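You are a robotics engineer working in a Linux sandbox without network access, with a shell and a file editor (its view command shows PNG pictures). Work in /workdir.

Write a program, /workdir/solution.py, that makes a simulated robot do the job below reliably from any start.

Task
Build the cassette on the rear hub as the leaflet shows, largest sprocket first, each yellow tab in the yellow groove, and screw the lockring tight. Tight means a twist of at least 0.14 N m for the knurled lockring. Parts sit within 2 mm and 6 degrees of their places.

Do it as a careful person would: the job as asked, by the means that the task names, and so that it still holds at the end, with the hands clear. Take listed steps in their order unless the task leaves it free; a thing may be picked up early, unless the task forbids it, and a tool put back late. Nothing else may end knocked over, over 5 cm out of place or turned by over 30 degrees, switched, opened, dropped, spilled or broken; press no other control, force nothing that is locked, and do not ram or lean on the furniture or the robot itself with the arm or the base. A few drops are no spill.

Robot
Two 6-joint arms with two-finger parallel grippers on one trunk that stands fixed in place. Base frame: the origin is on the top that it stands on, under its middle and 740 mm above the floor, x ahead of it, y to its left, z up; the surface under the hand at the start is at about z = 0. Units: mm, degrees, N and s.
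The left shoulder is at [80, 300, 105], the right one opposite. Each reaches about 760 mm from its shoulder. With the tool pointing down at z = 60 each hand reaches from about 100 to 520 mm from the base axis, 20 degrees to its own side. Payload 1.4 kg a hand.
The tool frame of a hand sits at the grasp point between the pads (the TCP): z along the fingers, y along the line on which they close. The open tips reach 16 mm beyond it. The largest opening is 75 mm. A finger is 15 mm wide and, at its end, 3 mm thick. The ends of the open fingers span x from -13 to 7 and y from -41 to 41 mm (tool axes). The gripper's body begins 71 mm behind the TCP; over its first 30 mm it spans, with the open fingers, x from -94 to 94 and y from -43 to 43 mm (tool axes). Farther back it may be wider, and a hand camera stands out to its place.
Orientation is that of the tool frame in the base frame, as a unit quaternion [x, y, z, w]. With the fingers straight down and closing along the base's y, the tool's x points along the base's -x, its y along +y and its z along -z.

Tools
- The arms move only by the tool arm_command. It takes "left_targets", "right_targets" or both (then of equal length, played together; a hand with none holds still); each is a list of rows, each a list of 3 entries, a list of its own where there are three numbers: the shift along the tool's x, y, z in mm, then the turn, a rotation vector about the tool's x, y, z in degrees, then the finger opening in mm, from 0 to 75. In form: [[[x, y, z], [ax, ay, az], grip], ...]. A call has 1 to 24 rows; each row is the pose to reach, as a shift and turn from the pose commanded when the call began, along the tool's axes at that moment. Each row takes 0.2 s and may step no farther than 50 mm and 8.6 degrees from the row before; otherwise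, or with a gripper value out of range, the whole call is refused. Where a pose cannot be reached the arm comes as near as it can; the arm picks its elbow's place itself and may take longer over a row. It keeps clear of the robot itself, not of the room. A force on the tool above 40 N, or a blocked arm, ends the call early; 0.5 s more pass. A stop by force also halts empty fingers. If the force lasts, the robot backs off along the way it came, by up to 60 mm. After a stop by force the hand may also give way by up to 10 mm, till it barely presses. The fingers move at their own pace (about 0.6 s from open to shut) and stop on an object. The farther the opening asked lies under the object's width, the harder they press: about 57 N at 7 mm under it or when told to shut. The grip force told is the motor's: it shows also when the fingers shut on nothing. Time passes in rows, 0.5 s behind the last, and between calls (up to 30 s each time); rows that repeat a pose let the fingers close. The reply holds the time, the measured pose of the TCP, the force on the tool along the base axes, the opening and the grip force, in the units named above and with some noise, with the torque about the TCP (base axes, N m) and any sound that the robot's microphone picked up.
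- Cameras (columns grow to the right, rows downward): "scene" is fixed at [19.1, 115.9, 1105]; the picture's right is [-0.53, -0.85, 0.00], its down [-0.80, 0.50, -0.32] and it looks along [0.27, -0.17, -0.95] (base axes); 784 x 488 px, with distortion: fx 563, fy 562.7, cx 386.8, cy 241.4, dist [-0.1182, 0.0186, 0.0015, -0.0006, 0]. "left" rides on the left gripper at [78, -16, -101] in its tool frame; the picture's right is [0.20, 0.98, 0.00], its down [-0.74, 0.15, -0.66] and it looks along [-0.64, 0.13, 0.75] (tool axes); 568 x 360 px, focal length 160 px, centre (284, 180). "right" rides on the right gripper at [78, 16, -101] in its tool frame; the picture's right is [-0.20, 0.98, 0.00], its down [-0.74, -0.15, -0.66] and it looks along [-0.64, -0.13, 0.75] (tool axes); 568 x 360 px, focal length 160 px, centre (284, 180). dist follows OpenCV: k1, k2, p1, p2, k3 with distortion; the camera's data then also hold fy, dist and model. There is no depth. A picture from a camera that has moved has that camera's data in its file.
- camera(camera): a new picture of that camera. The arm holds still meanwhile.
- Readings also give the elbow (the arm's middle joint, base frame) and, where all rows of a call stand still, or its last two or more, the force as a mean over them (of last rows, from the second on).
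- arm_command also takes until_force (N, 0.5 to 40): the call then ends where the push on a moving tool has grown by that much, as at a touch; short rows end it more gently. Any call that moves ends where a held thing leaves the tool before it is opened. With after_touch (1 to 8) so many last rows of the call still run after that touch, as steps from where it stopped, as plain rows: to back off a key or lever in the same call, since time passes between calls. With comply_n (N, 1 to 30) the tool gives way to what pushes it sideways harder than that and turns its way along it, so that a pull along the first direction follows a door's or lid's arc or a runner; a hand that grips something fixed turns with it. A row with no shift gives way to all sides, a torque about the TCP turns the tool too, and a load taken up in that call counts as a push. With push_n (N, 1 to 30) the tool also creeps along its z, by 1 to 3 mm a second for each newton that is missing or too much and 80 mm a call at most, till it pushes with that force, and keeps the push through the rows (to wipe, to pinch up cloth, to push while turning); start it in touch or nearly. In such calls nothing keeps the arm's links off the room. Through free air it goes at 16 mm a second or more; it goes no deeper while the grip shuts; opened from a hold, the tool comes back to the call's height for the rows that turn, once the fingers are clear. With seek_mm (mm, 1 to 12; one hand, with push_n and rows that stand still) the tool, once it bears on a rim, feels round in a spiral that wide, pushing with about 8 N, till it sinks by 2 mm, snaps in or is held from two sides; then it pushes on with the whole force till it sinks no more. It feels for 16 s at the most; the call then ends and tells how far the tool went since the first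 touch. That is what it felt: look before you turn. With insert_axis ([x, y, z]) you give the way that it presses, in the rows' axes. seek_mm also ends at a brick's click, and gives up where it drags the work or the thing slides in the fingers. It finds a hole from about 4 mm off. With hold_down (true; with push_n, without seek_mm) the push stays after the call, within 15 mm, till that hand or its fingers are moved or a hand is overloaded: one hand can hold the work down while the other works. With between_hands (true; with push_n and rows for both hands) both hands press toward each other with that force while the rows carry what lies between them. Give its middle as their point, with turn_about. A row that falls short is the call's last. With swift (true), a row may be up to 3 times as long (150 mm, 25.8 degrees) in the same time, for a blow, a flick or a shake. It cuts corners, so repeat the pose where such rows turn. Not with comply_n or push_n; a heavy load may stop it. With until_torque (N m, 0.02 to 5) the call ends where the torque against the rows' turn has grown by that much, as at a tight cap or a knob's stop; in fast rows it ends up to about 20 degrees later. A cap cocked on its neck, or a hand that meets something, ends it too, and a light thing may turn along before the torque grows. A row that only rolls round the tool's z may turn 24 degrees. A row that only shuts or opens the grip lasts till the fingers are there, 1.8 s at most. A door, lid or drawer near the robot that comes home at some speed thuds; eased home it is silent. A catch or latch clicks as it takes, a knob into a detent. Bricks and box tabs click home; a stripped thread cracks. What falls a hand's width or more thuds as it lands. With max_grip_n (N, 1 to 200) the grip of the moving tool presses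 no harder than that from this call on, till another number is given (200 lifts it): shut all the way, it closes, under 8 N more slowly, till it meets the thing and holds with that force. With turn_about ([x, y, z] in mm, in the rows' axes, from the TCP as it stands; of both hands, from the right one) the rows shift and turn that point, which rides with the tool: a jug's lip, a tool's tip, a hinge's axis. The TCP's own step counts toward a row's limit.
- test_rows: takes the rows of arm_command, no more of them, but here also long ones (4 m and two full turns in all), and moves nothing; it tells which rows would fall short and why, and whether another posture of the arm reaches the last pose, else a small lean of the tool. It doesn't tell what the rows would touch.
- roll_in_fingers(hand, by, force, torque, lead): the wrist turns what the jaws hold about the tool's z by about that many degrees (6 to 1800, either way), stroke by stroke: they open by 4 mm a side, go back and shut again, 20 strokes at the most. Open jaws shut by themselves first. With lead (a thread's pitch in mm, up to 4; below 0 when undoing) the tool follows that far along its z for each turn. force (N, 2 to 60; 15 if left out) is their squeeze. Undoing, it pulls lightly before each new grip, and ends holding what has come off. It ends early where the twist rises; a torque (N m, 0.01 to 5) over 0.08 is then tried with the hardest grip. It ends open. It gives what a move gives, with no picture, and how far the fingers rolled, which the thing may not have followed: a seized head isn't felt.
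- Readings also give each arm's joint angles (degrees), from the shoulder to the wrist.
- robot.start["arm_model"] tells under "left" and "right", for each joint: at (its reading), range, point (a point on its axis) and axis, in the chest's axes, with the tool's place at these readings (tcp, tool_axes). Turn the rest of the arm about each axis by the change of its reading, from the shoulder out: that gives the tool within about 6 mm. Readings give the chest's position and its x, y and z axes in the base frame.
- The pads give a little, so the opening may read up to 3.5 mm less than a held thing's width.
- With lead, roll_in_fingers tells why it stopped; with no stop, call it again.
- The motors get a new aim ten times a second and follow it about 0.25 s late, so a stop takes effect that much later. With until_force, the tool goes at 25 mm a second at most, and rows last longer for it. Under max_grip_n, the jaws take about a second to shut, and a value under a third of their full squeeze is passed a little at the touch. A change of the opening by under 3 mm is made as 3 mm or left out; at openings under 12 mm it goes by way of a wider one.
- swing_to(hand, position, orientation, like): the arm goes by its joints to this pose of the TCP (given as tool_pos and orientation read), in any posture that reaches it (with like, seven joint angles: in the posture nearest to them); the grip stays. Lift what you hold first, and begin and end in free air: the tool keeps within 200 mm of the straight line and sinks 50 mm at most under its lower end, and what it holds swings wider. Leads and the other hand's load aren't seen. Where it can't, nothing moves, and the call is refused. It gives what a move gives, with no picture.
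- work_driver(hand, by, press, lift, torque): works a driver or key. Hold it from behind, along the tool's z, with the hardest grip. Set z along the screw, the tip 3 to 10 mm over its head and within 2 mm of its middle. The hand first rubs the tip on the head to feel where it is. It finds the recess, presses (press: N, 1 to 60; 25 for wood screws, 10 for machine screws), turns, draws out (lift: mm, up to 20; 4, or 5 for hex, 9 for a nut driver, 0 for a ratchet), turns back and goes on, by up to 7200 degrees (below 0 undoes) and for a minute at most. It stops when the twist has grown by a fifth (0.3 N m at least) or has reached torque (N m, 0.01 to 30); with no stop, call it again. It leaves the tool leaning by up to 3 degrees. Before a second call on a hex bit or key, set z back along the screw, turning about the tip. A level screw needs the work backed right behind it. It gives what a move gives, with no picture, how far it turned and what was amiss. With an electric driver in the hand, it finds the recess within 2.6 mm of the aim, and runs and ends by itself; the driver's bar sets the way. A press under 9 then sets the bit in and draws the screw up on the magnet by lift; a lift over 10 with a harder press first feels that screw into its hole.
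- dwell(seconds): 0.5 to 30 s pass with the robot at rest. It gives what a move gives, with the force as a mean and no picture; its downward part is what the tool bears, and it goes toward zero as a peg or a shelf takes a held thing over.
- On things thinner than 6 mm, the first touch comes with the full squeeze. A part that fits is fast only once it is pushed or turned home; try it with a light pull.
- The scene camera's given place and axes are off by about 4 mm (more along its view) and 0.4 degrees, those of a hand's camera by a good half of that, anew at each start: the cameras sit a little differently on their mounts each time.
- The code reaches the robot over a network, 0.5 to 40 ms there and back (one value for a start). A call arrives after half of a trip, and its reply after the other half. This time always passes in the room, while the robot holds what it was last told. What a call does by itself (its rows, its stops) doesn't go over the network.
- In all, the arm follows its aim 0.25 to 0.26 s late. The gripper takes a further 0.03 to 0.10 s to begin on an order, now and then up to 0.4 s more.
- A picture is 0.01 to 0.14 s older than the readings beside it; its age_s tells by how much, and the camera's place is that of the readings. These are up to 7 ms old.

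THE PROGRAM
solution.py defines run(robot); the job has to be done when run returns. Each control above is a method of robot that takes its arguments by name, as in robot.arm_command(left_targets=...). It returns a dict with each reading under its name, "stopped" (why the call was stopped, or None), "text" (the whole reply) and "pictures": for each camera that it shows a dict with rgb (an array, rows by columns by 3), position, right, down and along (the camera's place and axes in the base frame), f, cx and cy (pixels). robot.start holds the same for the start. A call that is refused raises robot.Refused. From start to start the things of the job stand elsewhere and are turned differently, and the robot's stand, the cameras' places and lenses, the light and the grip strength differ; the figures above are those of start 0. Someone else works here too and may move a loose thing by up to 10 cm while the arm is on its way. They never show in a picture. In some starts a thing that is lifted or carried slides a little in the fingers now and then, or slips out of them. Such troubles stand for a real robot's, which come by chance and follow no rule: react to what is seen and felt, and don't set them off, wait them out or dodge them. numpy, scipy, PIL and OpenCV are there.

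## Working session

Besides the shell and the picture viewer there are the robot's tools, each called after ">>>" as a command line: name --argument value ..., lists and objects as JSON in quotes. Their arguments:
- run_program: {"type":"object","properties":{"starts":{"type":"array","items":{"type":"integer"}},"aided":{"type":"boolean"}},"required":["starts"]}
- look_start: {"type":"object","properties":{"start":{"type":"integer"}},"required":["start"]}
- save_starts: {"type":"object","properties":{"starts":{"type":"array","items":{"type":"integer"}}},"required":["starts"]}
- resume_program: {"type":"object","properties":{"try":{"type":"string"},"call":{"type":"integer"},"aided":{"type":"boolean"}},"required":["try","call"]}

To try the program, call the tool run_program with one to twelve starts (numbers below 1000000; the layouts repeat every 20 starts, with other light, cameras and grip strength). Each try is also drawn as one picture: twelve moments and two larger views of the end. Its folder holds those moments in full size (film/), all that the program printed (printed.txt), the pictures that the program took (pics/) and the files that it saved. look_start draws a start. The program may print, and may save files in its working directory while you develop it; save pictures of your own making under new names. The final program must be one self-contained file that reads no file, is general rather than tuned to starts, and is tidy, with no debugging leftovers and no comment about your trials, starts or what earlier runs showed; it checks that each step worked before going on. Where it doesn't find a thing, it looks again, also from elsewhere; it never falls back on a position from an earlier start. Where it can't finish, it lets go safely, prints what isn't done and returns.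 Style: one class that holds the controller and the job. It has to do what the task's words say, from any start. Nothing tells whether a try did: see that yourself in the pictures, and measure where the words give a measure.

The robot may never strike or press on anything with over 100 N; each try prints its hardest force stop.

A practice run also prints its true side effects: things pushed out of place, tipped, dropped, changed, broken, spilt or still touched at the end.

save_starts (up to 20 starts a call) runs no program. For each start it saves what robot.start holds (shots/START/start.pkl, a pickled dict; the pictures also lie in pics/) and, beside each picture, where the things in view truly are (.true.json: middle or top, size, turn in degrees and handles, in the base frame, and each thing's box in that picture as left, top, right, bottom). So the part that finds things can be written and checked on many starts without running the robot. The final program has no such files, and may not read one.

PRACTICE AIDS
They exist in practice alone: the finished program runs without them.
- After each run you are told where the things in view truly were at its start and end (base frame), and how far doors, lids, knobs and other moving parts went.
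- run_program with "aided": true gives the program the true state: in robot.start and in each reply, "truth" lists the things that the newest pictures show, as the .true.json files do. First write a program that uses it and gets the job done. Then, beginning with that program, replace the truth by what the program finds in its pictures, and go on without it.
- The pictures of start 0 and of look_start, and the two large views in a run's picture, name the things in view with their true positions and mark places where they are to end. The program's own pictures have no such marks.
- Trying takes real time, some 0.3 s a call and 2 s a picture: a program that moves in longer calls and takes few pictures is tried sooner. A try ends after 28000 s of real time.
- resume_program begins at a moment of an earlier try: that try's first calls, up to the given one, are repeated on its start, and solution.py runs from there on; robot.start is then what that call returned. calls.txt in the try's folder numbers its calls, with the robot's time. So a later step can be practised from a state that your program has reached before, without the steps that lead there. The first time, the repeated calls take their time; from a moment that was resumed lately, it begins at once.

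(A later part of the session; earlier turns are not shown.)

```bash
cd /workdir; sed -n 1,420p src/job.py
```

```text
# The arms.

JOINTS = [0, 1, 3, 4, 5, 6]  # which of the seven readings are joints
FRICTION = (.3, .75, .55, .42, .38, .42)  # degrees by which a moving joint trails its aim
PLAY = np.array([.17, 0, 0, 0, 0, 0])  # degrees by which a link can lie off its motor, either way
MARGIN = np.array([5, 5, 6, 6, 8, 8])  # degrees that a plan keeps from the joints' limits
STIFFNESS = np.array([1.3, 1.3, 1.3, .45, .3, .18])  # N m per degree that a joint lies off its aim
SCATTER = np.array([.16, .12, .4, .16, .14, .14])  # degrees by which a moved joint misses
TIP = pose(6.8, 0, 15)  # the fingers' lowest corner when the hand leans back
BODY = np.array([(x, y, z) for x in (-94, -45, 0, 45, 94) for y in (-50, 0, 50) for z in (-71, -120)])


def forward(arm, q, part=np.eye(4)):
    """The pose of the tool (or of a part in it) at the joint angles q, and its change per degree of each joint."""
    M, axes, points = np.eye(4), [], []
    for axis, point, angle in zip(arm.axes, arm.points, q - arm.rest):
        axes.append(M[:3, :3] @ axis)
        points.append(apply(M, point))
        turn = pose(0, 0, 0, *axis * angle)
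        turn[:3, 3] = point - turn[:3, :3] @ point
        M = M @ turn
    M = M @ arm.flange @ part
    return M, np.vstack([np.radians(np.cross(axes, M[:3, 3] - np.array(points))).T, np.array(axes).T])


def solve(arm, goal, q, margin=2, offset=0):
    """Joint angles for a pose of the tool, and by how much they miss it. Out of reach, the hand leans further."""
    weight, low, high = np.array([1, 1, 1, .7, .7, .7]), arm.limits[:, 0] + margin, arm.limits[:, 1] - margin
    for _ in range(30):
        M, J = forward(arm, q + offset, TIP)
        miss, J = gap(goal @ TIP, M) * weight, J * weight[:, None]
        step = np.linalg.solve(J.T @ J + .001 * np.eye(6), J.T @ miss)
        J = J * ~((q <= low) & (step < 0) | (q >= high) & (step > 0))
        step = np.linalg.solve(J.T @ J + .001 * np.eye(6), J.T @ miss)
        before, q = q, np.clip(q + step / max(1, abs(step).max() / 20), low, high)
        if abs(q - before).max() < .01:
            break
    return q, norm(miss)


def targets(arm, aims, grip):
    """The robot's rows that lead from the arm's present aim through these joint angles."""
    origin = inv(forward(arm, arm.aim)[0])
    rows = [six(origin @ forward(arm, aim)[0]).tolist() for aim in aims]
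    return {arm.side + '_targets': [[row[:3], row[3:], grip] for row in rows]}


def between(A, B, t):
    M = A @ pose(0, 0, 0, *rvec(inv(A) @ B) * t)
    M[:3, 3] = A[:3, 3] + (B[:3, 3] - A[:3, 3]) * t
    return M


def chain(keys, step, turn):
    """Poses along the straight lines from key to key."""
    poses = []
    for A, B in zip(keys, keys[1:]):
        way = gap(B, A)
        n = int(max(norm(way[:3]) / step, norm(way[3:]) / turn)) + 1
        poses += [between(A, B, k / n) for k in range(1, n + 1)]
    return poses


def hand(lean, x=0, y=0, z=0):
    """The tool's pose with the fingertips at this place, the camera towards +x and the hand leaning that way."""
    return pose(x, y, z, ay=lean) @ pose(ax=180) @ inv(TIP)


def raised(M, height):
    """The tool's pose M, lifted till the fingertips are at least this high."""
    return pose(z=max(0, height - (M @ TIP)[2, 3])) @ M


# The job.

BOARD, CRUISE = 9, 185  # heights of the board, and of the fingertips on their way
SHOULDER, CAP = -35.7, 7.3  # heights over the top of the splines: of the first sprocket's seat and the axle's cap
THREAD_START, THREAD_END = 14.8, 8.3  # and of the lockring's top when it is set on, and when it is home
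TIGHT = .42  # N m on the wrist's motor: the twist that is asked for, the wrist's friction and a reserve
SLACK = 6.5  # room between an open finger and the part
PATIENCE = 900  # seconds for one part


class Trouble(Exception):
    """A step did not work."""


class Cassette:
    """The controller and the job. Of each thing it keeps M (its pose, or None while that is not known), last
    (where it was when it got lost), home (its pose on its rest) and, of a part, seat (its height on the hub)."""

    def __init__(self, robot):
        self.robot, self.hub, self.parts, self.stack = robot, hub(), [], []
        for teeth in range(28, 14, -2):
            self.parts += [sprocket(teeth, 1.8), spacer()]
        self.parts += [sprocket(14, 1.8), sprocket(12, 4.3), lockring()]
        self.things = [self.hub] + self.parts
        self.arms = [self.make_arm(side, robot.start) for side in ('left', 'right')]
        for k, item in enumerate(self.arms + self.things):
            item.slot, item.M, item.last, item.home, item.tried = slice(6 * k, 6 * k + 6), None, None, None, []
        self.doubt = np.zeros((6 * k + 6, 6 * k + 6))
        for arm in self.arms:
            joints = inv(forward(arm, arm.q)[1])
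            self.doubt[arm.slot, arm.slot] = joints @ spread(5, 5, 5, 3, 3, 3) @ joints.T

    # Moving.

    def make_arm(self, side, start):
        """The arm's model and state. The fingers in its first picture show how its camera is mounted."""
        model, chest = start['arm_model'][side], pose(*start['chest position'])
        axes, points, rest, limits = (np.array(model[key])[JOINTS] for key in ('axis', 'point', 'at', 'range'))
        arm = Bag(name=side + ' arm', side=side, axes=axes / norm(axes, axis=1)[:, None], points=apply(chest, points),
                  rest=rest, limits=limits, flange=chest @ pose(*model['tcp'], *rvec(np.array(model['tool_axes']).T)),
                  q=rest, offset=np.zeros(6), grip=75, held=None, astray=False,
                  lag=np.c_[np.zeros(6), FRICTION], lag_doubt=np.tile(spread(.3, .15), (6, 1, 1)))
        arm.limits[2, 0] = 42  # a straighter elbow follows its aim badly
        self.read(arm, start)
        arm.aim = arm.motors
        view = make_view(start['pictures'][side])
        tool = inv(view.pose) @ self.tool(arm)
        arm.mount = inv(search(view, tool, finger_edges(arm.width), spread(4, 4, 4, .3, .3, .3)).M)
        return arm

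    def read(self, arm, reply):
        turn = Rotation.from_quat(reply[arm.side + '_orientation']).as_rotvec(degrees=True)
        told = pose(*reply[arm.side + '_tool_pos'], *turn)
        arm.motors = solve(arm, told, np.array(reply[arm.side + '_joint angles'])[JOINTS], -30)[0]
        arm.q = np.clip(arm.q, arm.motors - PLAY, arm.motors + PLAY)
        arm.width, self.clock = reply[arm.side + '_width'], reply['clock']

    def tool(self, arm):
        """Where the tool is believed to be."""
        return forward(arm, arm.q + arm.offset)[0]

    def command(self, arm, aims, **options):
        """Send one call of joint aims and check that the load is still held; False if the call was cut short."""
        before, reply = arm.q, self.robot.arm_command(**targets(arm, aims, arm.grip), **options)
        for aim in aims:
            arm.q = np.clip(arm.q, aim - arm.lag @ [1, 1] - PLAY, aim - arm.lag @ [1, -1] + PLAY)
        self.read(arm, reply)
        cut = reply['stopped'] or 'out of reach' in reply['text']
        arm.aim = arm.motors if cut else aims[-1]
        travel = abs(arm.q - before)
        self.loosen(arm, *.01 + 1.2 * np.tanh(travel / 30) + np.minimum(travel, [.15, 0, 0, 0, .15, .15]))
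        arm.lag_doubt += spread(.025 + .008 * travel.max(), .01 + .004 * travel.max())
        if cut:
            arm.lag[:, 0], arm.lag_doubt[:, 0, 0], arm.astray = 0, .5, True
        if arm.held and arm.width < arm.held_width - 4:
            arm.held.last, arm.held = self.tool(arm) @ arm.hold, None
            raise Trouble('it slipped out of the fingers')
        return not cut

    def play(self, arm, path, free=True, **options):
        """Follow a list of joint angles; False if stopped. A moving joint is led by what its friction holds it back,
        and a still one is aimed at the middle of its friction, where it stays put. Moves in free air teach each
        joint's sag and friction. After a stop the robot's aim is known only roughly, till a long free move shows it."""
        aims, mark, way, far = [arm.aim], arm.q, np.zeros(6), free and abs(path[-1] - arm.q).max() > 10
        for q in path:
            moving = abs(q - mark) > .02
            way, mark = np.where(moving, np.sign(q - mark), way), np.where(moving, q, mark)
            if not free:
                way = np.clip((q - arm.q) / .15, -1, 1)
            aim = q + arm.lag[:, 0] + (arm.lag[:, 1] + PLAY) * way + (arm.motors - arm.q) * (1 - abs(way))
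            aim = np.clip(aim, arm.limits[:, 0] + .3, arm.limits[:, 1] - .3)
            step = gap(forward(arm, aim)[0], forward(arm, aims[-1])[0])
            aims += list(np.linspace(aims[-1], aim, int(max(norm(step[:3]) / 42, norm(step[3:]) / 7.5)) + 2)[1:])
        for k in range(1, len(aims), 24):
            if not self.command(arm, aims[k:k + 24], **options):
                return False
        if arm.astray and far:
            self.note('resync', arm.motors + arm.lag[:, 1] * way - arm.aim)
            arm.aim, arm.lag[:, 0], arm.astray = arm.motors + arm.lag[:, 1] * way, 0, False
            return True
        for j in np.flatnonzero(way * free):
            h, short = np.array([1, way[j]]), np.clip(q[j] + PLAY[j] * way[j] - arm.motors[j], -.7, .7)
            gain = arm.lag_doubt[j] @ h / (h @ arm.lag_doubt[j] @ h + SCATTER[j] ** 2)
            arm.lag[j] = np.clip(arm.lag[j] + gain * short, (-.8, .1), (.8, 1.2))
            arm.lag_doubt[j] -= np.outer(gain, h @ arm.lag_doubt[j])
        return True

    def follow(self, arm, goals, **options):
        """Follow a list of poses of the tool; False if stopped."""
        path = [arm.q]
        for goal in goals:
            path.append(solve(arm, goal, path[-1], offset=arm.offset)[0])
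        return self.play(arm, path[1:], **options)

    def go(self, arm, *goals, step=30, **options):
        """Move the tool along straight lines, easing off at the end; False if stopped."""
        poses = chain([self.tool(arm), *goals], step, 6)
        if step > 6:
            poses[-1:] = [between(([self.tool(arm)] + poses)[-2], poses[-1], t) for t in (.65, .9, 1)]
        return self.follow(arm, poses, **options)

    def travel(self, arm, goal):
        """Move the tool to the goal, over the hub's height unless the way is clear; False if stopped."""
        here = self.tool(arm)
        direct = all(self.clearance(M) > 40 for M in chain([here, goal], 20, 10)) and not arm.held
        low = max((here @ TIP)[2, 3], (goal @ TIP)[2, 3], 60)
        return self.go(arm, *(raised(M, low if direct else CRUISE) for M in (here, goal)), goal)

    def approach(self, arm, goal):
        if not self.travel(arm, goal):
            raise Trouble('the way was blocked')

    def settle(self, arm, goal, part, within):
        """Bring a part (pose in the tool) within these bounds of the goal, by the joints worth their scatter."""
        if norm(gap(goal, self.tool(arm) @ part)[:3]) > 8:
            self.go(arm, goal @ inv(part), step=5)
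        axes, resting = np.kron(np.eye(2), goal[:3, :3].T) / np.array(within)[:, None], False
        for nudges in range(14):
            M, J = forward(arm, arm.q + arm.offset, part)
            miss, J = axes @ gap(goal, M), axes @ J
            best, step = .8 * miss @ miss, None
            for use in product((0, 1), repeat=6):
                K = J * use
                x = np.linalg.solve(K.T @ K + .05 * np.eye(6), K.T @ miss)
                cost = norm(miss - K @ x) ** 2 + norm(.4 * SCATTER * K) ** 2
                if cost < best:
                    best, step = cost, x
            if abs(miss).max() < 1 + nudges / 20 or step is None or abs(step).max() > 5:
                if resting:
                    break
                resting = self.play(arm, [arm.q])
            else:
                resting = not self.play(arm, [arm.q + step * share for share in (.2, .6, 1)])

    def jaws(self, arm, opening, force=200):
        arm.grip, arm.held = float(np.clip(opening, 0, 75)), None
        self.command(arm, [arm.aim] * (6 if opening < arm.width else 4), max_grip_n=force)

    def post(self, arm, x, y, z, lean=0):
        """The tool's pose with the fingertips at this place and the camera towards the arm's base."""
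        return pose(x, y, az=bearing(arm.points[0, :2] - (x, y))) @ hand(lean, z=z)

    def park(self, arm):
        """Take the hand to its own side. If the trunk is in the wrist's way, point the hand down first."""
        goal = self.post(arm, arm.points[0, 0] + 170, arm.points[0, 1] * 1.35, CRUISE)
        if norm(gap(goal, self.tool(arm))[:3]) > 40 and not self.travel(arm, goal):
            here = raised(self.tool(arm), CRUISE + 30)
            self.go(arm, here, self.post(arm, *here[:2, 3], CRUISE + 30, 30), goal)

    def arms_by_hub(self):
        """The arm that is nearer to the hub, and the other one."""
        return sorted(self.arms, key=lambda arm: norm(arm.points[0] - self.hub.M[:3, 3]))

    def clearance(self, tool):
        """How far the hand keeps from the hub and its sprockets."""
        points = apply(tool, np.vstack([BODY, finger_corners(60, 1), finger_corners(60, -1)]))
        if self.hub.M is None:
            return points[:, 2].min() - 130
        x, y, z = apply(inv(self.hub.M), points).T
        return np.maximum(np.hypot(x, y) - 60, z - 9).min()

    # Seeing. One Kalman filter holds the joints' unknown offsets and the poses of all things.

    def loosen(self, item, *sigmas):
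        self.doubt[item.slot, item.slot] += spread(*sigmas)

    def put(self, thing, M, *sigmas, like=None):
        """Believe that the thing is at M, either on its own or fixed to another thing."""
        thing.M = M
        self.doubt[thing.slot] = self.doubt[like.slot] if like else 0
        self.doubt[:, thing.slot] = self.doubt[:, like.slot] if like else 0
        self.loosen(thing, *sigmas)

    def put_on_seat(self, part):
        self.put(part, self.hub.M @ pose(z=part.seat), .2, .2, .2, .1, .1, 1, like=self.hub)

    def lose(self, *things):
        for thing in things:
            thing.last, thing.M = thing.M, None

    def on_hub(self, part):
        return part.M is not None and part is not self.hub and part.M[2, 3] > 90

    def in_sight(self, view, thing):
        """The thing's edges that neither the hub nor what is on it hides."""
        rows, eye = thing.edges, view.pose[:3, 3]
        if thing is self.hub:
            front = bearing(apply(inv(thing.M), eye))
            flanges = [arc(29.5, front + np.r_[45:131:12, -45:-131:-12], z=z, wall=2.2) for z in (-41.4, -94.1)]
            rows = np.vstack([rows, *flanges, arc(8.5, front + np.arange(-84, 85, 6), LIGHT, z=CAP)])
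        if self.hub.M is None:
            return rows
        points, eye = apply(inv(self.hub.M) @ thing.M, rows[:, :3]), apply(inv(self.hub.M), eye)
        seen, groove = np.ones(len(rows), bool), (rows[:, 12] == YELLOW[2]) & (thing is self.hub)
        discs = [(17, z - 3) for z in range(-120, 4, 4)] + [(29.5, -44), (29.5, -97)]
        discs += [(part.radius, part.M[2, 3] - self.hub.M[2, 3])
                  for part in self.parts if part is not thing and self.on_hub(part)]
        for r, z in discs:
            t = ((z - points[:, 2]) / (eye[2] - points[:, 2]))[:, None]
            inside = norm(points[:, :2] * (1 - t) + t * eye[:2], axis=1) < r + 1
            seen &= ~inside | (points[:, 2] > z - .5) | (r == 17) & groove
        return rows[seen]

    def worth(self, view, thing):
        """About how much the picture can tell of the thing."""
        P = apply(inv(view.pose) @ thing.M, self.in_sight(view, thing)[:, :3])
        if len(P) < 20 or (view.pose[2, 3] - thing.M[2, 3]) < .3 * norm(P, axis=1).min():
            return 0
        free = (sample(view.free, project(view, P)[None])[0] > .99) & (P[:, 2] > 20)
        if free.sum() <= (25 if thing in self.stack else .3 * len(thing.edges)):
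            return 0
        return (free * (100 / norm(P, axis=1)) ** 2).sum() * (.4 if thing.kind == 'spacer' else 1)

    def locate(self, arm, view, thing, start=None):
        """Fit the thing in the picture and correct all beliefs by it; None if it is not where it should be."""
        guess, edges = inv(view.pose) @ thing.M, self.in_sight(view, thing)
        H = np.zeros((6, len(self.doubt)))
        H[:, arm.slot] = -forward(arm, arm.q + arm.offset, inv(self.tool(arm)) @ thing.M)[1]
        H[:, thing.slot] = np.eye(6)
        H = np.kron(np.eye(2), thing.M[:3, :3].T) @ H
        ray = np.r_[inv(guess)[:3, 3], 0, 0, 0]
        S = H @ self.doubt @ H.T + .003 ** 2 * np.outer(ray, ray) + spread(*[.001 * norm(ray)] * 3, .2, .2, .2)
        fit = search(view, guess, edges, S) if start is None else refine(view, start, edges, guess, S)
        self.note('fit', thing, fit)
        if fit.score < .5 or fit.surprise > 30:
            return None
        gain = self.doubt @ H.T @ inv(S)
        self.doubt -= gain @ (S - fit.cov) @ gain.T
        for _ in range(1 + (norm(fit.step) > 3)):
            change = gain @ six(inv(thing.M) @ view.pose @ fit.M)
            for item in self.arms:
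                item.offset = item.offset + change[item.slot]
            for item in self.things:
                item.M = None if item.M is None else nudged(item.M, change[item.slot])
            view.pose = self.tool(arm) @ arm.mount
        return fit

    def locate_all(self, arm, view, things):
        """Fit these things one after another, and tell which are there. If they disagree, the first may be a tooth
        off or have been moved: then begin with another."""
        def beliefs():
            return self.doubt.copy(), [each.offset for each in self.arms], [thing.M for thing in self.things]

        def believe(doubt, offsets, poses):
            self.doubt, (self.arms[0].offset, self.arms[1].offset) = doubt.copy(), offsets
            view.pose = self.tool(arm) @ arm.mount
            for thing, M in zip(self.things, poses):
                thing.M = M

        before, outcomes = beliefs(), []
        for k in range(min(3, len(things)) or 1):
            believe(*before)
            fits = {thing: fit for thing in things[k:] + things[:k] if (fit := self.locate(arm, view, thing))}
            outcomes.append((sum(fit.score - fit.surprise / 40 for fit in fits.values()), [*fits], beliefs()))
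            if sum(fit.surprise < 12 for fit in fits.values()) > .6 * len(things):
                break
        _, found, after = max(outcomes, key=lambda outcome: outcome[0])
        believe(*after)
        return found

    def look(self, arm, target=None):
        """Take a picture and fit what the hand holds, the target and the best landmarks."""
        view = make_view(self.robot.camera(camera=arm.side)['pictures'][arm.side])
        view.pose, palm = self.tool(arm) @ arm.mount, list(product((-35, 25), (-65, 65), (-55, -110)))
        for points in finger_corners(arm.width, 1), finger_corners(arm.width, -1), palm:
            view.free[patch(view, apply(inv(arm.mount), points), 2)] = 0
        self.note('picture', arm, view)
        if arm.held:
            self.see_held(arm, view)
        covered = self.stack[1:-2] + [part for part in self.stack[-2:-1] if part.kind == 'spacer']
        worth = {each: self.worth(view, each) for each in self.things if each.M is not None and each not in covered}
        marks = sorted((thing for thing in worth if worth[thing] > 6), key=worth.get, reverse=True)[:6]
        view.found = self.locate_all(arm, view, marks + [target] * (target not in marks + [None]))
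        self.note('looked', arm, view)
        return view

    def see_held(self, arm, view):
        """Find the held part between the fingers, also if it has slid, and mark the pixels that it hides."""
        part, guess, axes = arm.held, inv(arm.mount) @ arm.hold, np.kron(np.eye(2), arm.hold[:3, :3])
        fit, slid = (search(view, guess, part.edges, axes.T @ cov @ axes)
                     for cov in (spread(.7, .3, .7, 1, 2, 1), spread(4, 1, 4, 3, 8, 5)))
        self.note('held', arm.held, fit, slid)
        fit = slid if slid.score > fit.score + .06 else fit
        arm.hold = arm.mount @ fit.M
        rim, bore = (apply(fit.M, circle(r, 24, z=-part.thick / 2)[:, :3]) for r in (part.radius + 1, 16))
        view.free[patch(view, rim, 2) & (~patch(view, bore, -1) | (part.kind == 'lockring'))] = 0

    # Searching.

    def spot(self, arm, view, things):
        """Search the whole picture for those of these things whose place is not known. A part that has been
        seen before may have fallen since, and then lies lower or aslant."""
        found, lost = [], [thing for thing in dict.fromkeys(things) if thing.M is None]
        for thing in {thing.name: thing for thing in lost}.values():
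            far = 550 if thing is self.hub else self.hub.M[0, 3] + 150 - thing.radius * (thing.last is None)
            may_have_fallen = thing.last is not None and thing is not self.hub
            for M in candidates(view, thing, 7 if thing.kind == 'spacer' else 3, far):
                fit = identify(view, thing, M, 1 if view.found else 3)
                found.append((fit.score, thing.name, fit, True))
                if may_have_fallen and fit.score < .9 and self.is_vacant(view, thing, M):
                    fit = best_of(identify(view, thing, T, 2.5) for T in fallen(view, thing, M))
                    found.append((fit.score - .08, thing.name, fit, False))
                self.note('candidate', thing, M, found[-1][2], 0)
        for merit, name, fit, on_rest in sorted(found, key=lambda entry: -entry[0]):
            thing = next((thing for thing in lost if thing.name == name and thing.M is None), None)
            if thing and merit > .56 and self.is_vacant(view, thing, view.pose @ fit.M):
                self.adopt(arm, view, thing, fit, on_rest)

    def adopt(self, arm, view, thing, fit, on_rest):
        """Take a spotted thing into the beliefs, if it bears a closer fit."""
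        M, heights = view.pose @ fit.M, [thing.rest] if on_rest else [thing.rest, BOARD + thing.thick, thing.thick]
        z = min(heights, key=lambda z: abs(z - M[2, 3]))
        if thing.last is None or tilt_of(M) < 2.5 and abs(M[2, 3] - z) < 3:
            self.put(thing, pose(*M[:2, 3], z, az=yaw_of(M)), 50, 50, .15, .1, .1, 20)
        else:
            self.put(thing, M, 50, 50, 4, 6, 6, 20)
        if self.locate(arm, view, thing, fit.M):
            view.found.append(thing)
            thing.home = thing.M if thing.home is None else thing.home
            self.note('spotted', thing)
        else:
            thing.M = None

    def is_vacant(self, view, thing, M):
        """Whether no known thing shows at this place. A fallen part may overlap another."""
```

```bash
cd /workdir; sed -n 420,760p src/job.py
```

```text
        """Whether no known thing shows at this place. A fallen part may overlap another."""
        eye = view.pose[:3, 3]
        for other in self.things:
            if other.M is not None:
                share = (other.M[2, 3] - eye[2]) / (M[2, 3] - eye[2]) if other.M[2, 3] < 90 else 1
                room = .8 * max(other.radius, thing.radius) if thing.last is None else 10 if other in view.found else 20
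                if norm(other.M[:3, 3] - (eye + (M[:3, 3] - eye) * share)) < room:
                    return False
        return True

    def perches(self, part):
        """Poses in which the part can lie askew on top of the splines."""
        return [self.hub.M @ pose(az=a) @ pose(t / 4, z=max(part.seat, part.thick) - t / 12, ay=t) @ pose(az=-a)
                for t in (4, 14, 24, 34) for a in range(0, 360, 45)]

    def spot_on_hub(self, view, part, least):
        """Search for the part on the splines: in its place, where it joins the stack, or stuck above it.
        A spacer that still shows has no sprocket on it."""
        def fit_at(thing):
            return search(view, inv(view.pose) @ thing.M, self.in_sight(view, thing), spread(.4, .4, 2, 1, 1, 1.5))

        bare = any(top.kind == 'spacer' and fit_at(top).score > .3 for top in self.stack[-1:])
        self.put_on_seat(part)
        fit = fit_at(part)
        if part.kind == 'sprocket':  # grey teeth over grey ones show faintly, but the tab has to show plainly
            fit.score += .12 if score(view, fit.M[None], part.edges[part.edges[:, 12] == YELLOW[2]])[0] > .95 else -.2
        self.note('released', part, fit, bare)
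        if fit.score < .65 and not bare:
            guesses = [self.hub.M @ pose(z=z) for z in np.arange(part.seat + 5, part.thick, 5)] + self.perches(part)
            other = best_of(identify(view, part, M, 2.5) for M in guesses)
            self.note('other', other.score, six(inv(self.hub.M) @ view.pose @ other.M))
            fit = other if other.score > max(fit.score, .5) else fit
        off, eye = gap(view.pose @ fit.M, part.M), (view.pose - self.hub.M)[:3, 3]
        seen = fit.score > least and not bare and eye[2] > .35 * norm(eye)
        if seen and norm(off[:2]) < 1.2 and off[2] < 1.8 and norm(off[3:5]) < 4:
            self.stack.append(part)
        elif seen and self.is_stuck(part, view.pose @ fit.M):
            self.put(part, view.pose @ fit.M, 1, 1, 1, 2, 2, 2, like=self.hub)
        else:
            part.M = None

    def is_stuck(self, part, M):
        """Whether a part at M has gone onto the splines."""
        x, y, z = apply(inv(self.hub.M), M[:3, 3])
        return np.hypot(x, y) < 3 and z < part.thick - 2 and tilt_of(M) < 12

    def spot_askew(self, views, part):
        """Search for the part on top of the splines, or hanging from their edge. The views have to agree on it."""
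        def fit_at(view, M):
            guess = inv(view.pose) @ M
            turn = part.kind == 'sprocket' and tab_angle(view, guess) or 0
            fit = search(view, guess @ pose(az=turn), part.edges, spread(2, 2, 2.5, 4, 4, 4))
            eye = inv(fit.M)[:3, 3]
            return Bag(M=view.pose @ fit.M, score=fit.score if abs(eye[2]) > .17 * norm(eye) else 0)

        hanging = [self.hub.M @ pose(az=a) @ pose(15, ay=t) @ pose(16, z=1, az=-a)
                   for t in (32, 44, 56, 68) for a in range(0, 360, 20)]
        votes = []
        for view in views:
            for fit in sorted((fit_at(view, M) for M in self.perches(part) + hanging), key=lambda fit: -fit.score)[:5]:
                fits = sorted((fit_at(other, fit.M) for other in views), key=lambda fit: -fit.score)
                votes.append((np.average([fit.score for fit in fits], weights=(1, 2, 1)), fits[0].M))
        merit, M = max(votes, key=lambda vote: vote[0])
        self.note('askew', part, merit, M)
        if merit > .45:
            self.put(part, M, 1.5, 1.5, 1.5, 3, 3, 3, like=self.hub)

    def peer(self, x, y, height, turn=0, other=False):
        """Look at a place with the hand on that side, or with the other one."""
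        arm, idle = self.arms[::1 if (y > 0) != other else -1]
        goal = pose(x, y, az=turn) @ pose(-x, -y) @ self.post(arm, x, y, height)
        self.park(idle)
        self.jaws(arm, 75)
        self.travel(arm, goal if self.clearance(goal) > 25 else raised(goal, CRUISE))
        return arm, self.look(arm)

    def survey(self, wanted, places, height):
        """Look from one place after another until all these things are found."""
        for x, y in places:
            if any(thing.M is None for thing in wanted):
                self.spot(*self.peer(x, y, height), [self.hub] if self.hub.M is None else wanted + self.parts)

    def scan(self, parts):
        """Look all over the board for these parts."""
        steps = *product((-100, 10), (-260, -130, 130, 260)), *product((50, -50), (-320, -200, 200, 320))
        self.survey(parts, self.hub.M[:2, 3] + steps, 80)

    def find_hub(self):
        """Look for the hub from above, wherever the hands reach, and then for the parts around it."""
        self.survey([self.hub], product((300, 230, 370), (-130, 130, 0, -280, 280)), CRUISE)
        if self.hub.M is None:
            raise Trouble('the hub was not found')
        for part in self.stack:
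            self.put_on_seat(part)
        if not self.stack:
            self.scan(self.parts)

    def find(self, part):
        """Look for the part where it was last seen, and then all over the board."""
        if part.last is not None:
            axle, last, views = self.hub.M[:2, 3], part.last[:2, 3], []
            for turn, other in (-60, False), (60, False), (0, True):
                if part.M is None and norm(last - axle) < 60:
                    views.append(self.peer(*axle, CRUISE + 15, turn, other)[1])
                    self.spot_on_hub(views[-1], part, .5)
            if part.M is None and views:
                self.spot_askew(views, part)
            self.survey([part], last + ((-40, 0), (-20, 70), (-20, -70), (-110, 0)), 80)
        self.scan([part])
        if part.M is None:
            raise Trouble('it was not found')

    # Picking up.

    def grips(self, part):
        """The ways to take the part, with their costs. A part that is too wide for the jaws is taken between a tooth
        of its bore and its rim, with the fingertips hardly showing below it. A grip is "direct" if it can thread the
        part onto the hub, tipped by "tilt" towards the side "turn" from the groove."""
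        wide, keyed = part.radius > 36, part.kind == 'sprocket'
        width, tilt = (part.radius - 16, 20) if wide else (2 * part.radius, 14 if part.thick < 4 else 10 * keyed)
        turns = range(-140, 181, 40) if wide else range(-170, 181, 10) if keyed else range(-90, 91, 10)
        part_yaw, hub_yaw = yaw_of(part.M), yaw_of(self.hub.M)

        def grip(yaw, side, lean, depth):
            h, slope = depth - part.thick / 2, np.tan(np.radians(lean))
            x = (min(h / slope, 11.5) - h * slope) / 2
            return pose(az=yaw) @ hand(lean, x, side * (part.radius + 16) / 2, -depth)

        for arm, turn, side, lean in product(self.arms, turns, (1, -1) if wide else (0,), (10, *range(14, 43, 2))):
            to_part, to_hub = (bearing(arm.points[0] - thing.M[:3, 3]) for thing in (part, self.hub))
            to_hub = wrap(to_hub - hub_yaw)
            if keyed:
                yaw = at_hub = turn + 90 * side
                dip = min((-100, -62, -20, 20, 62, 100), key=lambda a: abs(a - turn))
            else:
                yaw, at_hub, dip = turn - part_yaw + (hub_yaw if part.kind == 'spacer' else to_part), to_hub, to_hub
            full = part.thick + (1.3 + lean / 50 if wide else 2.5 if part.thick < 4 else 1 if keyed else -.5)
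            tips = apply(part.M @ grip(yaw, side, lean, full) @ TIP, [(0, -width / 2, 0), (0, width / 2, 0)])
            along = abs(wrap(yaw + part_yaw - hub_yaw, 180))
            floor = part.rest - part.thick if part.kind == 'spacer' and along > 45 else BOARD
            depth = full - np.clip(floor - tips[:, 2].min(), 0, full - part.thick + .3)
            askew = abs(wrap(yaw + part_yaw - to_part)) + abs(wrap(at_hub - to_hub))
            cost = abs(lean - 14) + .05 * askew + .02 * norm(arm.points[0] - part.M[:3, 3])
            cost += 3 * part.tried.count((arm, turn, side))
            cost += 10 * (full - depth) + keyed * min(((turn - dip) / 15) ** 2 + (dip / 45) ** 2, 6)
            cost += (keyed and not wide) * max(0, along - 20) / 4  # the fingers may shut on the rails of its rest
            direct = depth > 2 + .9 * wide and abs(turn) <= (60 if keyed and not wide else 100)
            yield Bag(arm=arm, part=part, wide=wide, width=width, tilt=tilt, turn=dip, below=depth - part.thick,
                      grip=grip(yaw, side, lean, depth), frame=pose(az=yaw - at_hub + dip),
                      direct=direct, cost=cost, way=(arm, turn, side), load=1.7)

    def plan(self, part):
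        """The cheapest grip that has room and can put the part on the hub, or else back on its rest."""
        plans = sorted(self.grips(part), key=lambda plan: plan.cost)
        for direct, plan in product((True, False), plans):
            arm, tool = plan.arm, part.M @ plan.grip
            if plan.direct >= direct and self.has_room(plan) and self.reaches(arm, tool, elbow=8):
                goals = [self.top(plan) @ pose(z=z, ay=tilt) @ inv(plan.frame) @ plan.grip
                         for z, tilt in ((0, 8 * plan.wide), (12, plan.tilt))]
                serves = self.reaches(arm, *goals) if direct else self.resting(arm, part, plan.grip) is not None
                if serves and self.allowed(arm, tool):
                    plan.direct = direct
                    part.tried.append(plan.way)
                    return plan
        self.lose(part)
        raise Trouble('no grip reaches it')

    def resting(self, arm, part, grip):
        """The part's pose on its rest, turned no more than this arm and grip need; None if out of reach."""
        for turn in sorted(range(-160, 181, 20), key=abs):
            place = part.home @ pose(az=turn)
            if self.reaches(arm, place @ grip) and self.clearance(place @ grip) > 5:
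                return place
        return None

    def reaches(self, arm, *goals, elbow=0, offset=0):
        return all(solve(arm, goal, arm.rest, MARGIN + np.eye(6)[2] * elbow, offset)[1] < .5 for goal in goals)

    def allowed(self, arm, goal):
        """Whether the robot lets the hand come this near to its own body."""
        inwards = (arm.points[0] - goal[:3, 3]) * [1, 1, 0]
        nearer = pose(*8 * inwards / norm(inwards) - [0, 0, 5]) @ goal
        way = raised(self.tool(arm), CRUISE), raised(goal, CRUISE), nearer
        aims = [solve(arm, M, arm.rest, offset=arm.offset)[0] for M in way]
        return 'row 3' not in self.robot.test_rows(**targets(arm, aims, 60))['text']

    def has_room(self, plan):
        """Whether the hand and its open fingers fit there."""
        arm, tool, high = plan.arm, plan.part.M @ plan.grip, self.on_hub(plan.part)
        if self.clearance(tool) < 5 and not high or norm((tool @ arm.mount)[:2, 3] - arm.points[0, :2]) < 105:
            return False
        solids = [(other.M, other.radius + 2, 1) for other in self.parts
                  if other is not plan.part and other.M is not None and (high or other not in self.stack)]
        points = [(x, side * (plan.width / 2 + SLACK + y), z) for side in (-1, 1)
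                  for z, back, thick in ((15, -5.6, 2.5), (5, -12, 3.6))
                  for x in np.linspace(back, 7, 5) for y in (0, thick)]
        for M, radius, top in solids + [(self.hub.M, 9, 8.5), (self.hub.M, 17.6, 0)]:
            x, y, z = apply(inv(M) @ tool, points).T
            if ((np.hypot(x, y) < radius) & (z < top)).any():
                return False
        return True

    def below(self, plan, hold):
        """How far the fingertips stand out under the part; of a wide part, the one in its bore."""
        tips = apply(inv(hold), [finger_corners(plan.width, side)[0] for side in (-1, 1)])
        return -plan.part.thick - (tips[norm(tips[:, :2], axis=1).argmin(), 2] if plan.wide else tips[:, 2].mean())

    def watch(self, arm, part):
        """Look at a part that should be in plain sight, and tell its pose in the tool."""
        if not any(part in self.look(arm, part).found for _ in range(2)):
            self.lose(part)
            raise Trouble('it was not where it had been seen')
        return inv(self.tool(arm)) @ part.M

    def pick(self, plan):
        """Go down on the part by sight, grip it till the opening and a picture show a good hold, and lift it."""
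        arm, part, within = plan.arm, plan.part, .5 if plan.wide else 1
        self.park(self.arms[arm is self.arms[0]])
        arm.grip = opening = min(75, plan.width + 2 * SLACK)
        self.approach(arm, part.M @ pose(z=30 if self.on_hub(part) else 50) @ plan.grip)
        for _ in range(3):
            for height, step in (10, 20), (0, 4):
                self.watch(arm, part)
                self.go(arm, part.M @ pose(z=height) @ plan.grip, step=step)
            self.watch(arm, part)
            self.settle(arm, part.M, inv(plan.grip), (1.6, 1.6, .1 + .4 * within, 1, 1, 2.5))
            part.home = part.M if part.last is None else part.home
            self.jaws(arm, plan.width - 10)
            self.loosen(part, 1.5, 1.5, .25, .7, .7, 2)
            aslant = tilt_of(part.M) > 2
            if aslant:
                self.loosen(part, 0, 0, 1, 2, 2, 0)
            hold = self.watch(arm, part)
            below = self.below(plan, hold)
            self.note('gripped', part, plan, below)
            exact = abs(below - plan.below) < within
            enough = exact or aslant and below > .6 - part.thick and self.resting(arm, part, plan.grip) is not None
            if enough and abs(arm.width - plan.width + 1) < 3.5:
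                arm.held, arm.hold, arm.taken, arm.held_width = part, hold, hold, arm.width
                part.M, plan.direct = None, plan.direct and exact
                self.go(arm, pose(z=15) @ self.tool(arm), step=5)
                return
            self.jaws(arm, opening)
            self.loosen(part, 1, 1, .25, .3, .3, 1)
        raise Trouble('the grip was not good')

    def has_swung(self, arm):
        """Whether the held part has swung round between the fingers since it was taken."""
        return tilt_of(inv(arm.taken) @ arm.hold) > 16

    def lay(self, arm):
        """Put the held part back on its rest. One that swings in the fingers is levelled by the rest."""
        part = arm.held
        place = self.resting(arm, part, inv(arm.taken))
        place = part.home if place is None else place
        self.travel(arm, pose(z=30) @ place @ inv(arm.taken))
        self.look(arm)
        self.go(arm, pose(z=.5) @ place @ inv(arm.taken if self.has_swung(arm) else arm.hold), step=4)
        self.jaws(arm, arm.width + 13)
        part.last = place

    def withdraw(self, arm):
        """Put back what the hand holds, open it and lift it."""
        if arm.held:
            self.lay(arm)
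        elif arm.grip < arm.width - 2:
            self.jaws(arm, arm.width + 9)
        tool = self.tool(arm)
        goal = raised(tool, CRUISE if self.clearance(tool) < 10 else 60)
        if goal[2, 3] > tool[2, 3] + 10:
            self.go(arm, goal, step=10)

    # Taking a wide part off the top of the hub, where its bore has no room for a finger.

    def face_grip(self, part, a, flip, slope=0):
        """The tool, in the part's frame, holding the rim by its faces; a slope tips the part up about its far edge."""
        hinge = pose(az=a) @ pose(-part.radius, ay=-slope)
        return hinge @ pose(2 * part.radius + 3, z=-part.thick / 2, ay=-90) @ pose(az=90 * flip)

    def plan_salvage(self, part):
        """The steepest face grip in reach, and the nearest way to slide the part onto its rest or a larger one's."""
        def serves(arm, tool, lift):
            goals = tool @ pose(z=-30), tool, pose(z=lift) @ tool
            return self.reaches(arm, *goals, offset=arm.offset) and self.allowed(arm, goals[0])

        def take_cost(take):
            tool = part.M @ take[2]
            return tool[2, 2] - norm((tool - self.hub.M)[:2, 3]) / 100 + .3 * part.tried.count(take[:2])

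        def put_cost(plan):
            return 4 * plan.slope + norm(gap(plan.put, part.M @ plan.grip)[3:]) + 30 * (plan.home is not part.home)

        homes, seen = [other.home for other in [part, *self.stack[::-1]] if other.kind == 'sprocket'][:2], []
        takes = [(arm, flip, self.face_grip(part, a, flip))
                 for arm, flip, a in product(self.arms, (1, -1), range(0, 360, 15))]
        for arm, flip, grip in sorted(takes, key=take_cost):
            if (arm, flip) not in seen and (part.M @ grip)[2, 2] < .1 and serves(arm, part.M @ grip, 90):
                seen.append((arm, flip))
                ways = [Bag(arm=arm, grip=grip, home=home, slope=slope, put=home @ self.face_grip(part, a, flip, slope))
                        for home, slope, a in product(homes, (25, 35, 45), range(0, 360, 20))]
                for plan in sorted(ways, key=put_cost):
                    if self.clearance(plan.put) > 10 and serves(arm, plan.put, 170):
                        part.tried.append((arm, flip))
                        return plan
        self.lose(part)
        raise Trouble('no grip reaches it')

    def salvage(self, part):
        """Pinch the part's rim, lift it off the axle, lay it on a rest and look for it there."""
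        plan = self.plan_salvage(part)
        self.note('salvage', part, plan)
        arm = plan.arm
        for each in self.arms:
            self.park(each)
        arm.grip, start = 16, self.tool(arm)
        for share in (.6, 1):
            self.approach(arm, between(start, pose(z=55) @ part.M @ plan.grip @ pose(z=-30), share))
            self.look(arm, self.hub)
        self.go(arm, part.M @ plan.grip @ pose(z=-22), step=10)
        self.look(arm, self.hub)
        self.settle(arm, part.M @ plan.grip @ pose(z=-20), np.eye(4), (2, 1.2, 2, 3, 3, 3))
        self.go(arm, part.M @ plan.grip, step=5)
        self.look(arm, self.hub)
        self.jaws(arm, 0)
        self.lose(part)
        bulk = np.vstack([apply(inv(plan.grip), circle(part.radius, 24)[:, :3]), BODY])
        lifted, *way = (pose(z=max(0, self.hub.M[2, 3] + 25 - apply(M, bulk)[:, 2].min())) @ M
                        for M in [self.tool(arm), *chain([self.tool(arm), plan.put], 100, 30)])
        if arm.width > .4 and self.go(arm, lifted, step=8) and arm.width > .4:
            self.look(arm, self.hub)
            if self.go(arm, *way, pose(z=40) @ plan.put, step=20):
                self.look(arm)
                self.go(arm, plan.put, step=6)
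                part.last = part.home = plan.home
        laid = part.last is plan.home
        self.jaws(arm, 2 * (2 * part.radius - 12) * np.tan(np.radians(plan.slope)) - 16 if laid else 16)
        back = self.tool(arm) @ pose(z=-30)
        self.go(arm, back, raised(back, CRUISE + 30), step=15)
        self.look(arm)
        self.park(arm)
        self.survey([part] * laid, plan.home[:2, 3] + ((-40, 0), (-70, 0)), 80)
```

```bash
cd /workdir; sed -n 760,1073p src/job.py
```

```text
        self.survey([part] * laid, plan.home[:2, 3] + ((-40, 0), (-70, 0)), 80)
        if part.M is None:
            part.last = self.hub.M

    # Threading a part onto the splines.

    def top(self, plan):
        """The frame on top of the splines whose x points to the side that the part is tipped to."""
        return self.hub.M @ pose(az=plan.turn)

    def underside(self, plan):
        """The middle of the held part's underside, in the tool."""
        return plan.arm.hold @ plan.frame @ pose(z=-plan.part.thick)

    def over(self, plan, out, across, z, tilt, yaw=0, roll=0):
        """The tool's pose that puts the held part there."""
        if self.has_swung(plan.arm):
            raise Trouble('it has swung in the fingers')
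        return self.top(plan) @ pose(out, across, z, roll, tilt) @ pose(az=yaw) @ inv(self.underside(plan))

    def where(self, plan):
        """The held part's out, across, z, roll, tilt and yaw."""
        return six(inv(self.top(plan)) @ self.tool(plan.arm) @ self.underside(plan))

    def press(self, plan, keys):
        """Lead the held part through these keys. Each holds a place as "over" takes it, the force with which the
        part bears inwards, and the share of the plan's load with which it bears down."""
        arm, q, path = plan.arm, plan.arm.q, []
        for *place, inwards, down in keys:
            q = solve(arm, self.over(plan, *place), q, offset=arm.offset)[0]
            lever = np.degrees(forward(arm, q + arm.offset, self.underside(plan))[1][:3]) / 1000
            path.append(q - self.top(plan)[:3, :3] @ [inwards, 0, down * plan.load] @ lever / STIFFNESS)
        self.play(arm, path, free=False)

    def land(self, plan, out, across):
        """Lower the tipped part here by the shoulder alone, till the low side of its bore is beside the splines."""
        arm, low = plan.arm, plan.tilt / 8 * plan.wide
        q = solve(arm, self.over(plan, out, across, plan.tilt / 5, plan.tilt), arm.q, offset=arm.offset)[0] + arm.offset
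        lift = np.eye(6)[1] / forward(arm, q, self.underside(plan))[1][2, 1]
        start = forward(arm, q + 4 * lift, self.underside(plan))[0]
        self.go(arm, start @ inv(self.underside(plan)), step=4)
        self.look(arm, self.hub)
        self.settle(arm, start, self.underside(plan), (1, .8, 2, 2, 2, 1))
        for extra in (0, 1.5, 3):
            z = self.where(plan)[2]
            if z > low + 1.8:
                self.play(arm, [arm.q - lift * (z - low + extra) * n / 4 for n in range(1, 5)], free=False)

    def mesh(self, plan, side, z):
        """Sweep the hooked sprocket sideways till its teeth mesh, level it as far as the fingers allow, and rock it
        if it is not centred then. Tells the height and the tilt that it is left at."""
        arm, tilt, k = plan.arm, plan.tilt, plan.tilt / 20
        sweep = zip(np.linspace(2, -2.5, 8), (1.5, 1.5, -1.5, -1.5) * 2)
        self.press(plan, [(1.5 * k, across * side, .85 * z, tilt, yaw, 3, 1) for across, yaw in sweep])
        sweep = (-1.3, 1.5), (0, 1.5), (1.5, -1.5), (.7, -1), (0, 0)
        self.press(plan, [(k, across * side, .6 * z, tilt, yaw, 3, 1) for across, yaw in sweep])
        below = self.below(plan, arm.hold)
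        z, end = (below - .7, np.clip(4.4 + 1.8 * below, 5.5, 7.5)) if plan.wide else (0, tilt / 2)
        self.press(plan, np.linspace((k, 0, k, tilt, 0, 2.5, 1), (0, 0, z, end, 0, 2.5, 1), 6))
        for roll in (4, -6, 0):
            self.look(arm, self.hub)
            self.note('level', self.where(plan)[:5])
            out, across, _, askew, *_ = self.where(plan)
            doubtful = plan.wide and roll > 0 and out > -2.5 and (out < -.6 or abs(across) > .7 or abs(askew) > 1.5)
            if out < .4 and not doubtful or not roll:
                break
            rolls = roll * side * np.array([.5, 1, 1, .5, 0, -.5, -1, -1, -.5, 0, .15, 0])
            self.press(plan, [(0, 0, z + abs(r) / 4, end, 0, r, 2.5, 1) for r in rolls])
        return z, end

    def hook(self, plan, side):
        """Pull the tipped part's bore against the splines and level it over them. Tells whether it stays centred."""
        tilt, k = plan.tilt, plan.tilt / 20
        out, across = (3.5, 2.5 * side) if plan.wide else (4.5, 0)
        self.land(plan, out, across)
        z = 3.5 * k if plan.wide else .3 if plan.part.kind == 'sprocket' else -1
        landed = *self.where(plan)[:2], z, tilt, 0, 0, .6
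        self.press(plan, np.linspace(landed, (2 * k, across, z, tilt, 0, 3, 1), 4))
        if plan.part.kind == 'sprocket':
            k, (z, tilt) = 0, self.mesh(plan, side, z)
        if not plan.wide:
            keys = np.linspace((k, 0, z, tilt, 0, 2.5, 1), (0, 0, -2.5, 0, 0, 1.5, 1), 6)
            self.press(plan, [*keys, (0, 0, -3.5, 0, 0, 0, 1), (0, 0, -4, 0, 0, 0, 1)])
            self.look(plan.arm, self.hub)
        out, across, z, roll, tilt, _ = self.where(plan)
        self.note('hooked', self.where(plan), 'p%.1f' % self.below(plan, plan.arm.hold))
        if plan.wide:
            return -1 < out < .4 and abs(across) < 1.3 and z < 2.2 and abs(roll) < 3.5 and tilt < 9
        return z < -1.3 and np.hypot(out, across) < 2

    def unhook(self, plan):
        out, across, z, _, tilt, _ = self.where(plan)
        keys = (out, across, z, tilt), (out, across, 5, tilt), (2, across, 8, plan.tilt)
        self.follow(plan.arm, chain([self.over(plan, *key) for key in keys], 3, 2), free=False)

    def bring(self, plan):
        """Carry the held part over the hub and look at both."""
        arm = plan.arm
        self.approach(arm, self.over(plan, 0, 0, 32, 0))
        self.go(arm, self.over(plan, 0, 0, 28, plan.tilt))
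        if not any({self.hub, *self.stack} & {*self.look(arm, self.hub).found} for _ in range(2)):
            self.lose(self.hub, *self.stack)
            raise Trouble('the hub was not where it had been seen')
        if plan.wide and not .6 < self.below(plan, arm.hold) < 3.2:
            raise Trouble('it has slid in the fingers')
        self.go(arm, self.over(plan, plan.tilt / 20, 0, 14, plan.tilt), step=10)

    def mount(self, plan):
        """Thread the held sprocket or spacer onto the splines, and lead it down as far as the fingers can follow."""
        arm, part = plan.arm, plan.part
        self.bring(plan)
        for side in (1, -1, 1, -1):
            if self.hook(plan, side):
                break
            self.unhook(plan)
        else:
            raise Trouble('it did not go onto the splines')
        floor = part.seat - part.thick + self.below(plan, arm.hold)
        _, across, z, *_ = self.where(plan)
        if not plan.wide and floor < z - 3:
            self.go(arm, self.over(plan, 0, across, floor + 1, 0), step=4, free=False)
        self.release(arm, 22)

    def release(self, arm, height):
        """Let the held part go on the hub, and see where it has got to."""
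        part = arm.held
        self.jaws(arm, arm.width + 9)
        self.inspect(arm, part, height)

    def inspect(self, arm, part, height):
        self.go(arm, raised(self.tool(arm), self.hub.M[2, 3] + height), step=8)
        part.last = self.hub.M
        self.spot_on_hub(self.look(arm, self.hub), part, .4)

    # Helping a part that has not gone down.

    def touch(self, part, tilt):
        """Bring the open fingertips over a part on the hub, one over its high side and one over its low side.
        Tells a plan that takes them for the part's hold, and the part's place as "over" takes it."""
        low = bearing((inv(self.hub.M) @ part.M)[:3, 2])
        out, across, _, _, _, yaw = six(inv(self.hub.M @ pose(az=low)) @ part.M @ pose(az=low)) * (tilt > 0)
        ways = product((0, 20, -20, 40, -40, 65, -65), range(14, 43, 4), self.arms_by_hub(), (90, -90))
        part.tried.append('touch')
        self.lose(part)
        for askew, lean, arm, side in sorted(ways, key=lambda way: abs(way[0]) + way[1]):
            plan = Bag(arm=arm, part=part, wide=True, width=50 if part.radius > 30 else 38, tilt=tilt, turn=low,
                       frame=pose(az=low), load=4)
            arm.hold = arm.taken = inv(pose(az=low + side + askew) @ hand(lean))
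            goals = self.over(plan, out, across, 22, tilt, yaw), self.over(plan, 0, 0, -3 if tilt else part.seat, 0)
            if self.reaches(arm, *goals) and self.allowed(arm, goals[1]):
                break
        else:
            raise Trouble('no hand reaches it')
        self.note('tamp', part, plan, tilt)
        self.park(self.arms[arm is self.arms[0]])
        arm.grip = plan.width
        self.approach(arm, self.over(plan, out, across, 22 + tilt / 2, tilt, yaw))
        self.look(arm, self.hub)
        self.go(arm, self.over(plan, out, across, 8 + tilt / 2, tilt, yaw), step=4)
        self.look(arm, self.hub)
        return plan, (out, across, yaw)

    def tamp(self, part):
        """Push a part that is stuck on the splines down to its place."""
        plan, _ = self.touch(part, 0)
        self.settle(plan.arm, self.over(plan, 0, 0, 5, 0) @ TIP, TIP, (1, 1, 2, 2, 2, 4))
        self.go(plan.arm, self.over(plan, 0, 0, part.seat - part.thick - 3, 0), step=4, until_force=15)
        self.inspect(plan.arm, part, 22)

    def coax(self, part):
        """Press a wide part that hangs on top of the splines against them, draw it to their middle and mesh it."""
        plan, (out, across, yaw) = self.touch(part, 14)
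        keys = (out, across, 12, 14, yaw, 0, 0), (out, across, 0, 14, yaw, 0, 1), (1.5, 2, 0, 14, 0, 3, 1)
        self.press(plan, np.linspace(*keys[:2], 6))
        self.note('pinned', self.where(plan))
        self.press(plan, np.linspace(*keys[1:], 5))
        self.note('drawn', self.where(plan))
        z, tilt = self.mesh(plan, 1, 0)
        self.press(plan, np.linspace((0, 0, z, tilt, 0, 2.5, 1), (0, 0, -3, 0, 0, 0, .5), 5))
        self.note('coaxed', self.where(plan))
        self.inspect(plan.arm, part, 22)

    # Screwing the lockring.

    def set_on(self, plan):
        """Set the lockring flat on its thread."""
        arm = plan.arm
        self.bring(plan)
        self.look(arm, self.hub)
        self.settle(arm, self.top(plan) @ pose(z=12), self.underside(plan), (.5, .5, 2, 1, 1, 5))
        self.press(plan, np.linspace((0, 0, 11, 0, 0, 0, 0), (0, 0, 7, 0, 0, 0, .6), 5))
        self.release(arm, 0)

    def stroke(self, arm, ring):
        """The tool's poses, from the lockring's top, along the widest clockwise stroke that the arm can make."""
        middle, heights = bearing(apply(inv(self.hub.M), arm.points[0])), (ring.seat, THREAD_END)
        for swing, lean in product((42, 36, 30, 24, 18), range(14, 37, 2)):
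            poses = [pose(az=middle + a) @ hand(lean, 3, 0, -5.5) for a in np.arange(swing, -swing - 1, -6)]
            if self.reaches(arm, *(self.hub.M @ pose(z=z) @ M for M in (poses[0], poses[-1]) for z in heights)):
                return poses
        raise Trouble('the arm cannot turn it')

    def screw(self, ring):
        """Turn the lockring stroke by stroke, watching it sink, till it bears on the cassette, and tighten it."""
        arm, idle = self.arms_by_hub()
        poses, opening = self.stroke(arm, ring), 2 * ring.radius + 12
        swing, whole = 6 * (len(poses) - 1), True
        self.note('strokes', swing, round(180 - tilt_of(poses[0])))
        self.park(idle)
        arm.grip = opening
        self.approach(arm, self.hub.M @ pose(z=ring.seat + 15) @ poses[0])
        for turned in range(0, 12 * 360, swing):
            seen = any(ring in self.look(arm, ring).found for _ in range(2))
            if not seen or turned > 900 and ring.seat > THREAD_START - .8:
                self.lose(self.stack.pop())
                raise Trouble('it is not on its thread')
            ring.seat = max(THREAD_END, ring.M[2, 3] - self.hub.M[2, 3])
            path = [self.hub.M @ pose(z=ring.seat) @ M for M in poses]
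            if (abs(gap(path[0], self.tool(arm))[:3]) > (2.5, 2.5, 1)).any():
                self.settle(arm, path[0], np.eye(4), (2, 2, .8, 2, 2, 4))
            twist = self.twist(arm, ring) if ring.seat < THREAD_END + (1 if whole else 2) else 0
            self.note('stroke', ring, turned, twist)
            if twist > TIGHT:
                self.jaws(arm, opening)
                return
            self.clasp(arm, ring, 20)
            whole = self.follow(arm, path[1:], until_torque=.15)
            self.jaws(arm, opening)
            self.follow(arm, path[-2::-1] if whole else chain([self.tool(arm), path[0]], 5, 6))
            ring.M = pose(z=-swing / 400 * whole) @ ring.M
            self.loosen(ring, 0, 0, .2, 0, 0, 0)
        raise Trouble('it did not get tight')

    def clasp(self, arm, ring, force):
        self.jaws(arm, 0, force)
        if abs(arm.width - 2 * ring.radius + 1) > 4:
            raise Trouble('the grip was not good')

    def twist(self, arm, ring):
        """Grip the lockring hard and wind up the wrist; tells the twist that the lockring withstands."""
        self.clasp(arm, ring, 200)
        clockwise = -np.sign(forward(arm, arm.q)[1][5, 5])
        for _ in range(6):
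            aim = np.r_[arm.aim[:5], arm.motors[5] + 3.4 * clockwise]
            self.command(arm, [(arm.aim + aim) / 2, aim, aim])
            twist = (arm.aim[5] - arm.motors[5]) * clockwise * STIFFNESS[5]
            if not .6 * TIGHT < twist < TIGHT:
                break
        self.command(arm, [arm.motors])
        return twist

    # The order of the work.

    def advance(self, part):
        """Do the next thing that brings the part nearer to its place; tells whether it is finished."""
        for arm in self.arms:
            self.withdraw(arm)
        if self.hub.M is None:
            self.find_hub()
        if part.M is None:
            self.find(part)
        if part not in self.stack:
            if self.on_hub(part) and self.is_stuck(part, part.M):
                self.tamp(part)
            elif self.on_hub(part) and part.radius > 36:
                near = norm((part.M - self.hub.M)[:2, 3]) < 9 and abs(yaw_of(inv(self.hub.M) @ part.M)) < 20
                (self.coax if near and part.tried.count('touch') < 2 else self.salvage)(part)
            else:
                plan = self.plan(part)
                self.note('plan', part, plan)
                self.pick(plan)
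                if plan.direct:
                    (self.set_on if part.kind == 'lockring' else self.mount)(plan)
        if part.kind == 'lockring' and part in self.stack:
            self.screw(part)
        return part in self.stack

    def stand_back(self, arm):
        self.withdraw(arm)
        self.park(arm)
        return True

    def attempt(self, step, item):
        """Do a step with a part or an arm; tells whether that worked."""
        try:
            return step(item)
        except (Trouble, self.robot.Refused, ValueError) as trouble:
            print(f'{self.clock:.0f} s: trouble with the {item.name}: {trouble}.')
            return False

    def install(self, part):
        """Keep on with the part till it is finished, or till there is no more hope; tells which."""
        floor = self.stack[-1].seat if self.stack else SHOULDER
        part.seat = THREAD_START if part.kind == 'lockring' else floor + part.thick
        deadline = self.clock + PATIENCE
        return any(self.clock < deadline and self.attempt(self.advance, part) for _ in range(14))

    def build(self):
        """Install the parts in their order, taking the spacers from left to right, and take the hands away."""
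        for part in self.parts[len(self.stack):]:
            if part.kind == 'spacer':
                spacers = [other for other in self.parts if other.kind == 'spacer' and other not in self.stack]
                part = max(spacers, key=lambda other: -np.inf if other.M is None else other.M[1, 3])
            if not self.install(part):
                print(f'Not done: the {part.name} and all that comes after it. The lockring is not tight.')
                break
            print(f'{self.clock:.0f} s: the {part.name} is in its place.')
        else:
            print('The cassette is built and the lockring is tight.')
        for arm in self.arms:
            any(self.attempt(self.stand_back, arm) for _ in range(3))

    def note(self, *what):
        pass
```

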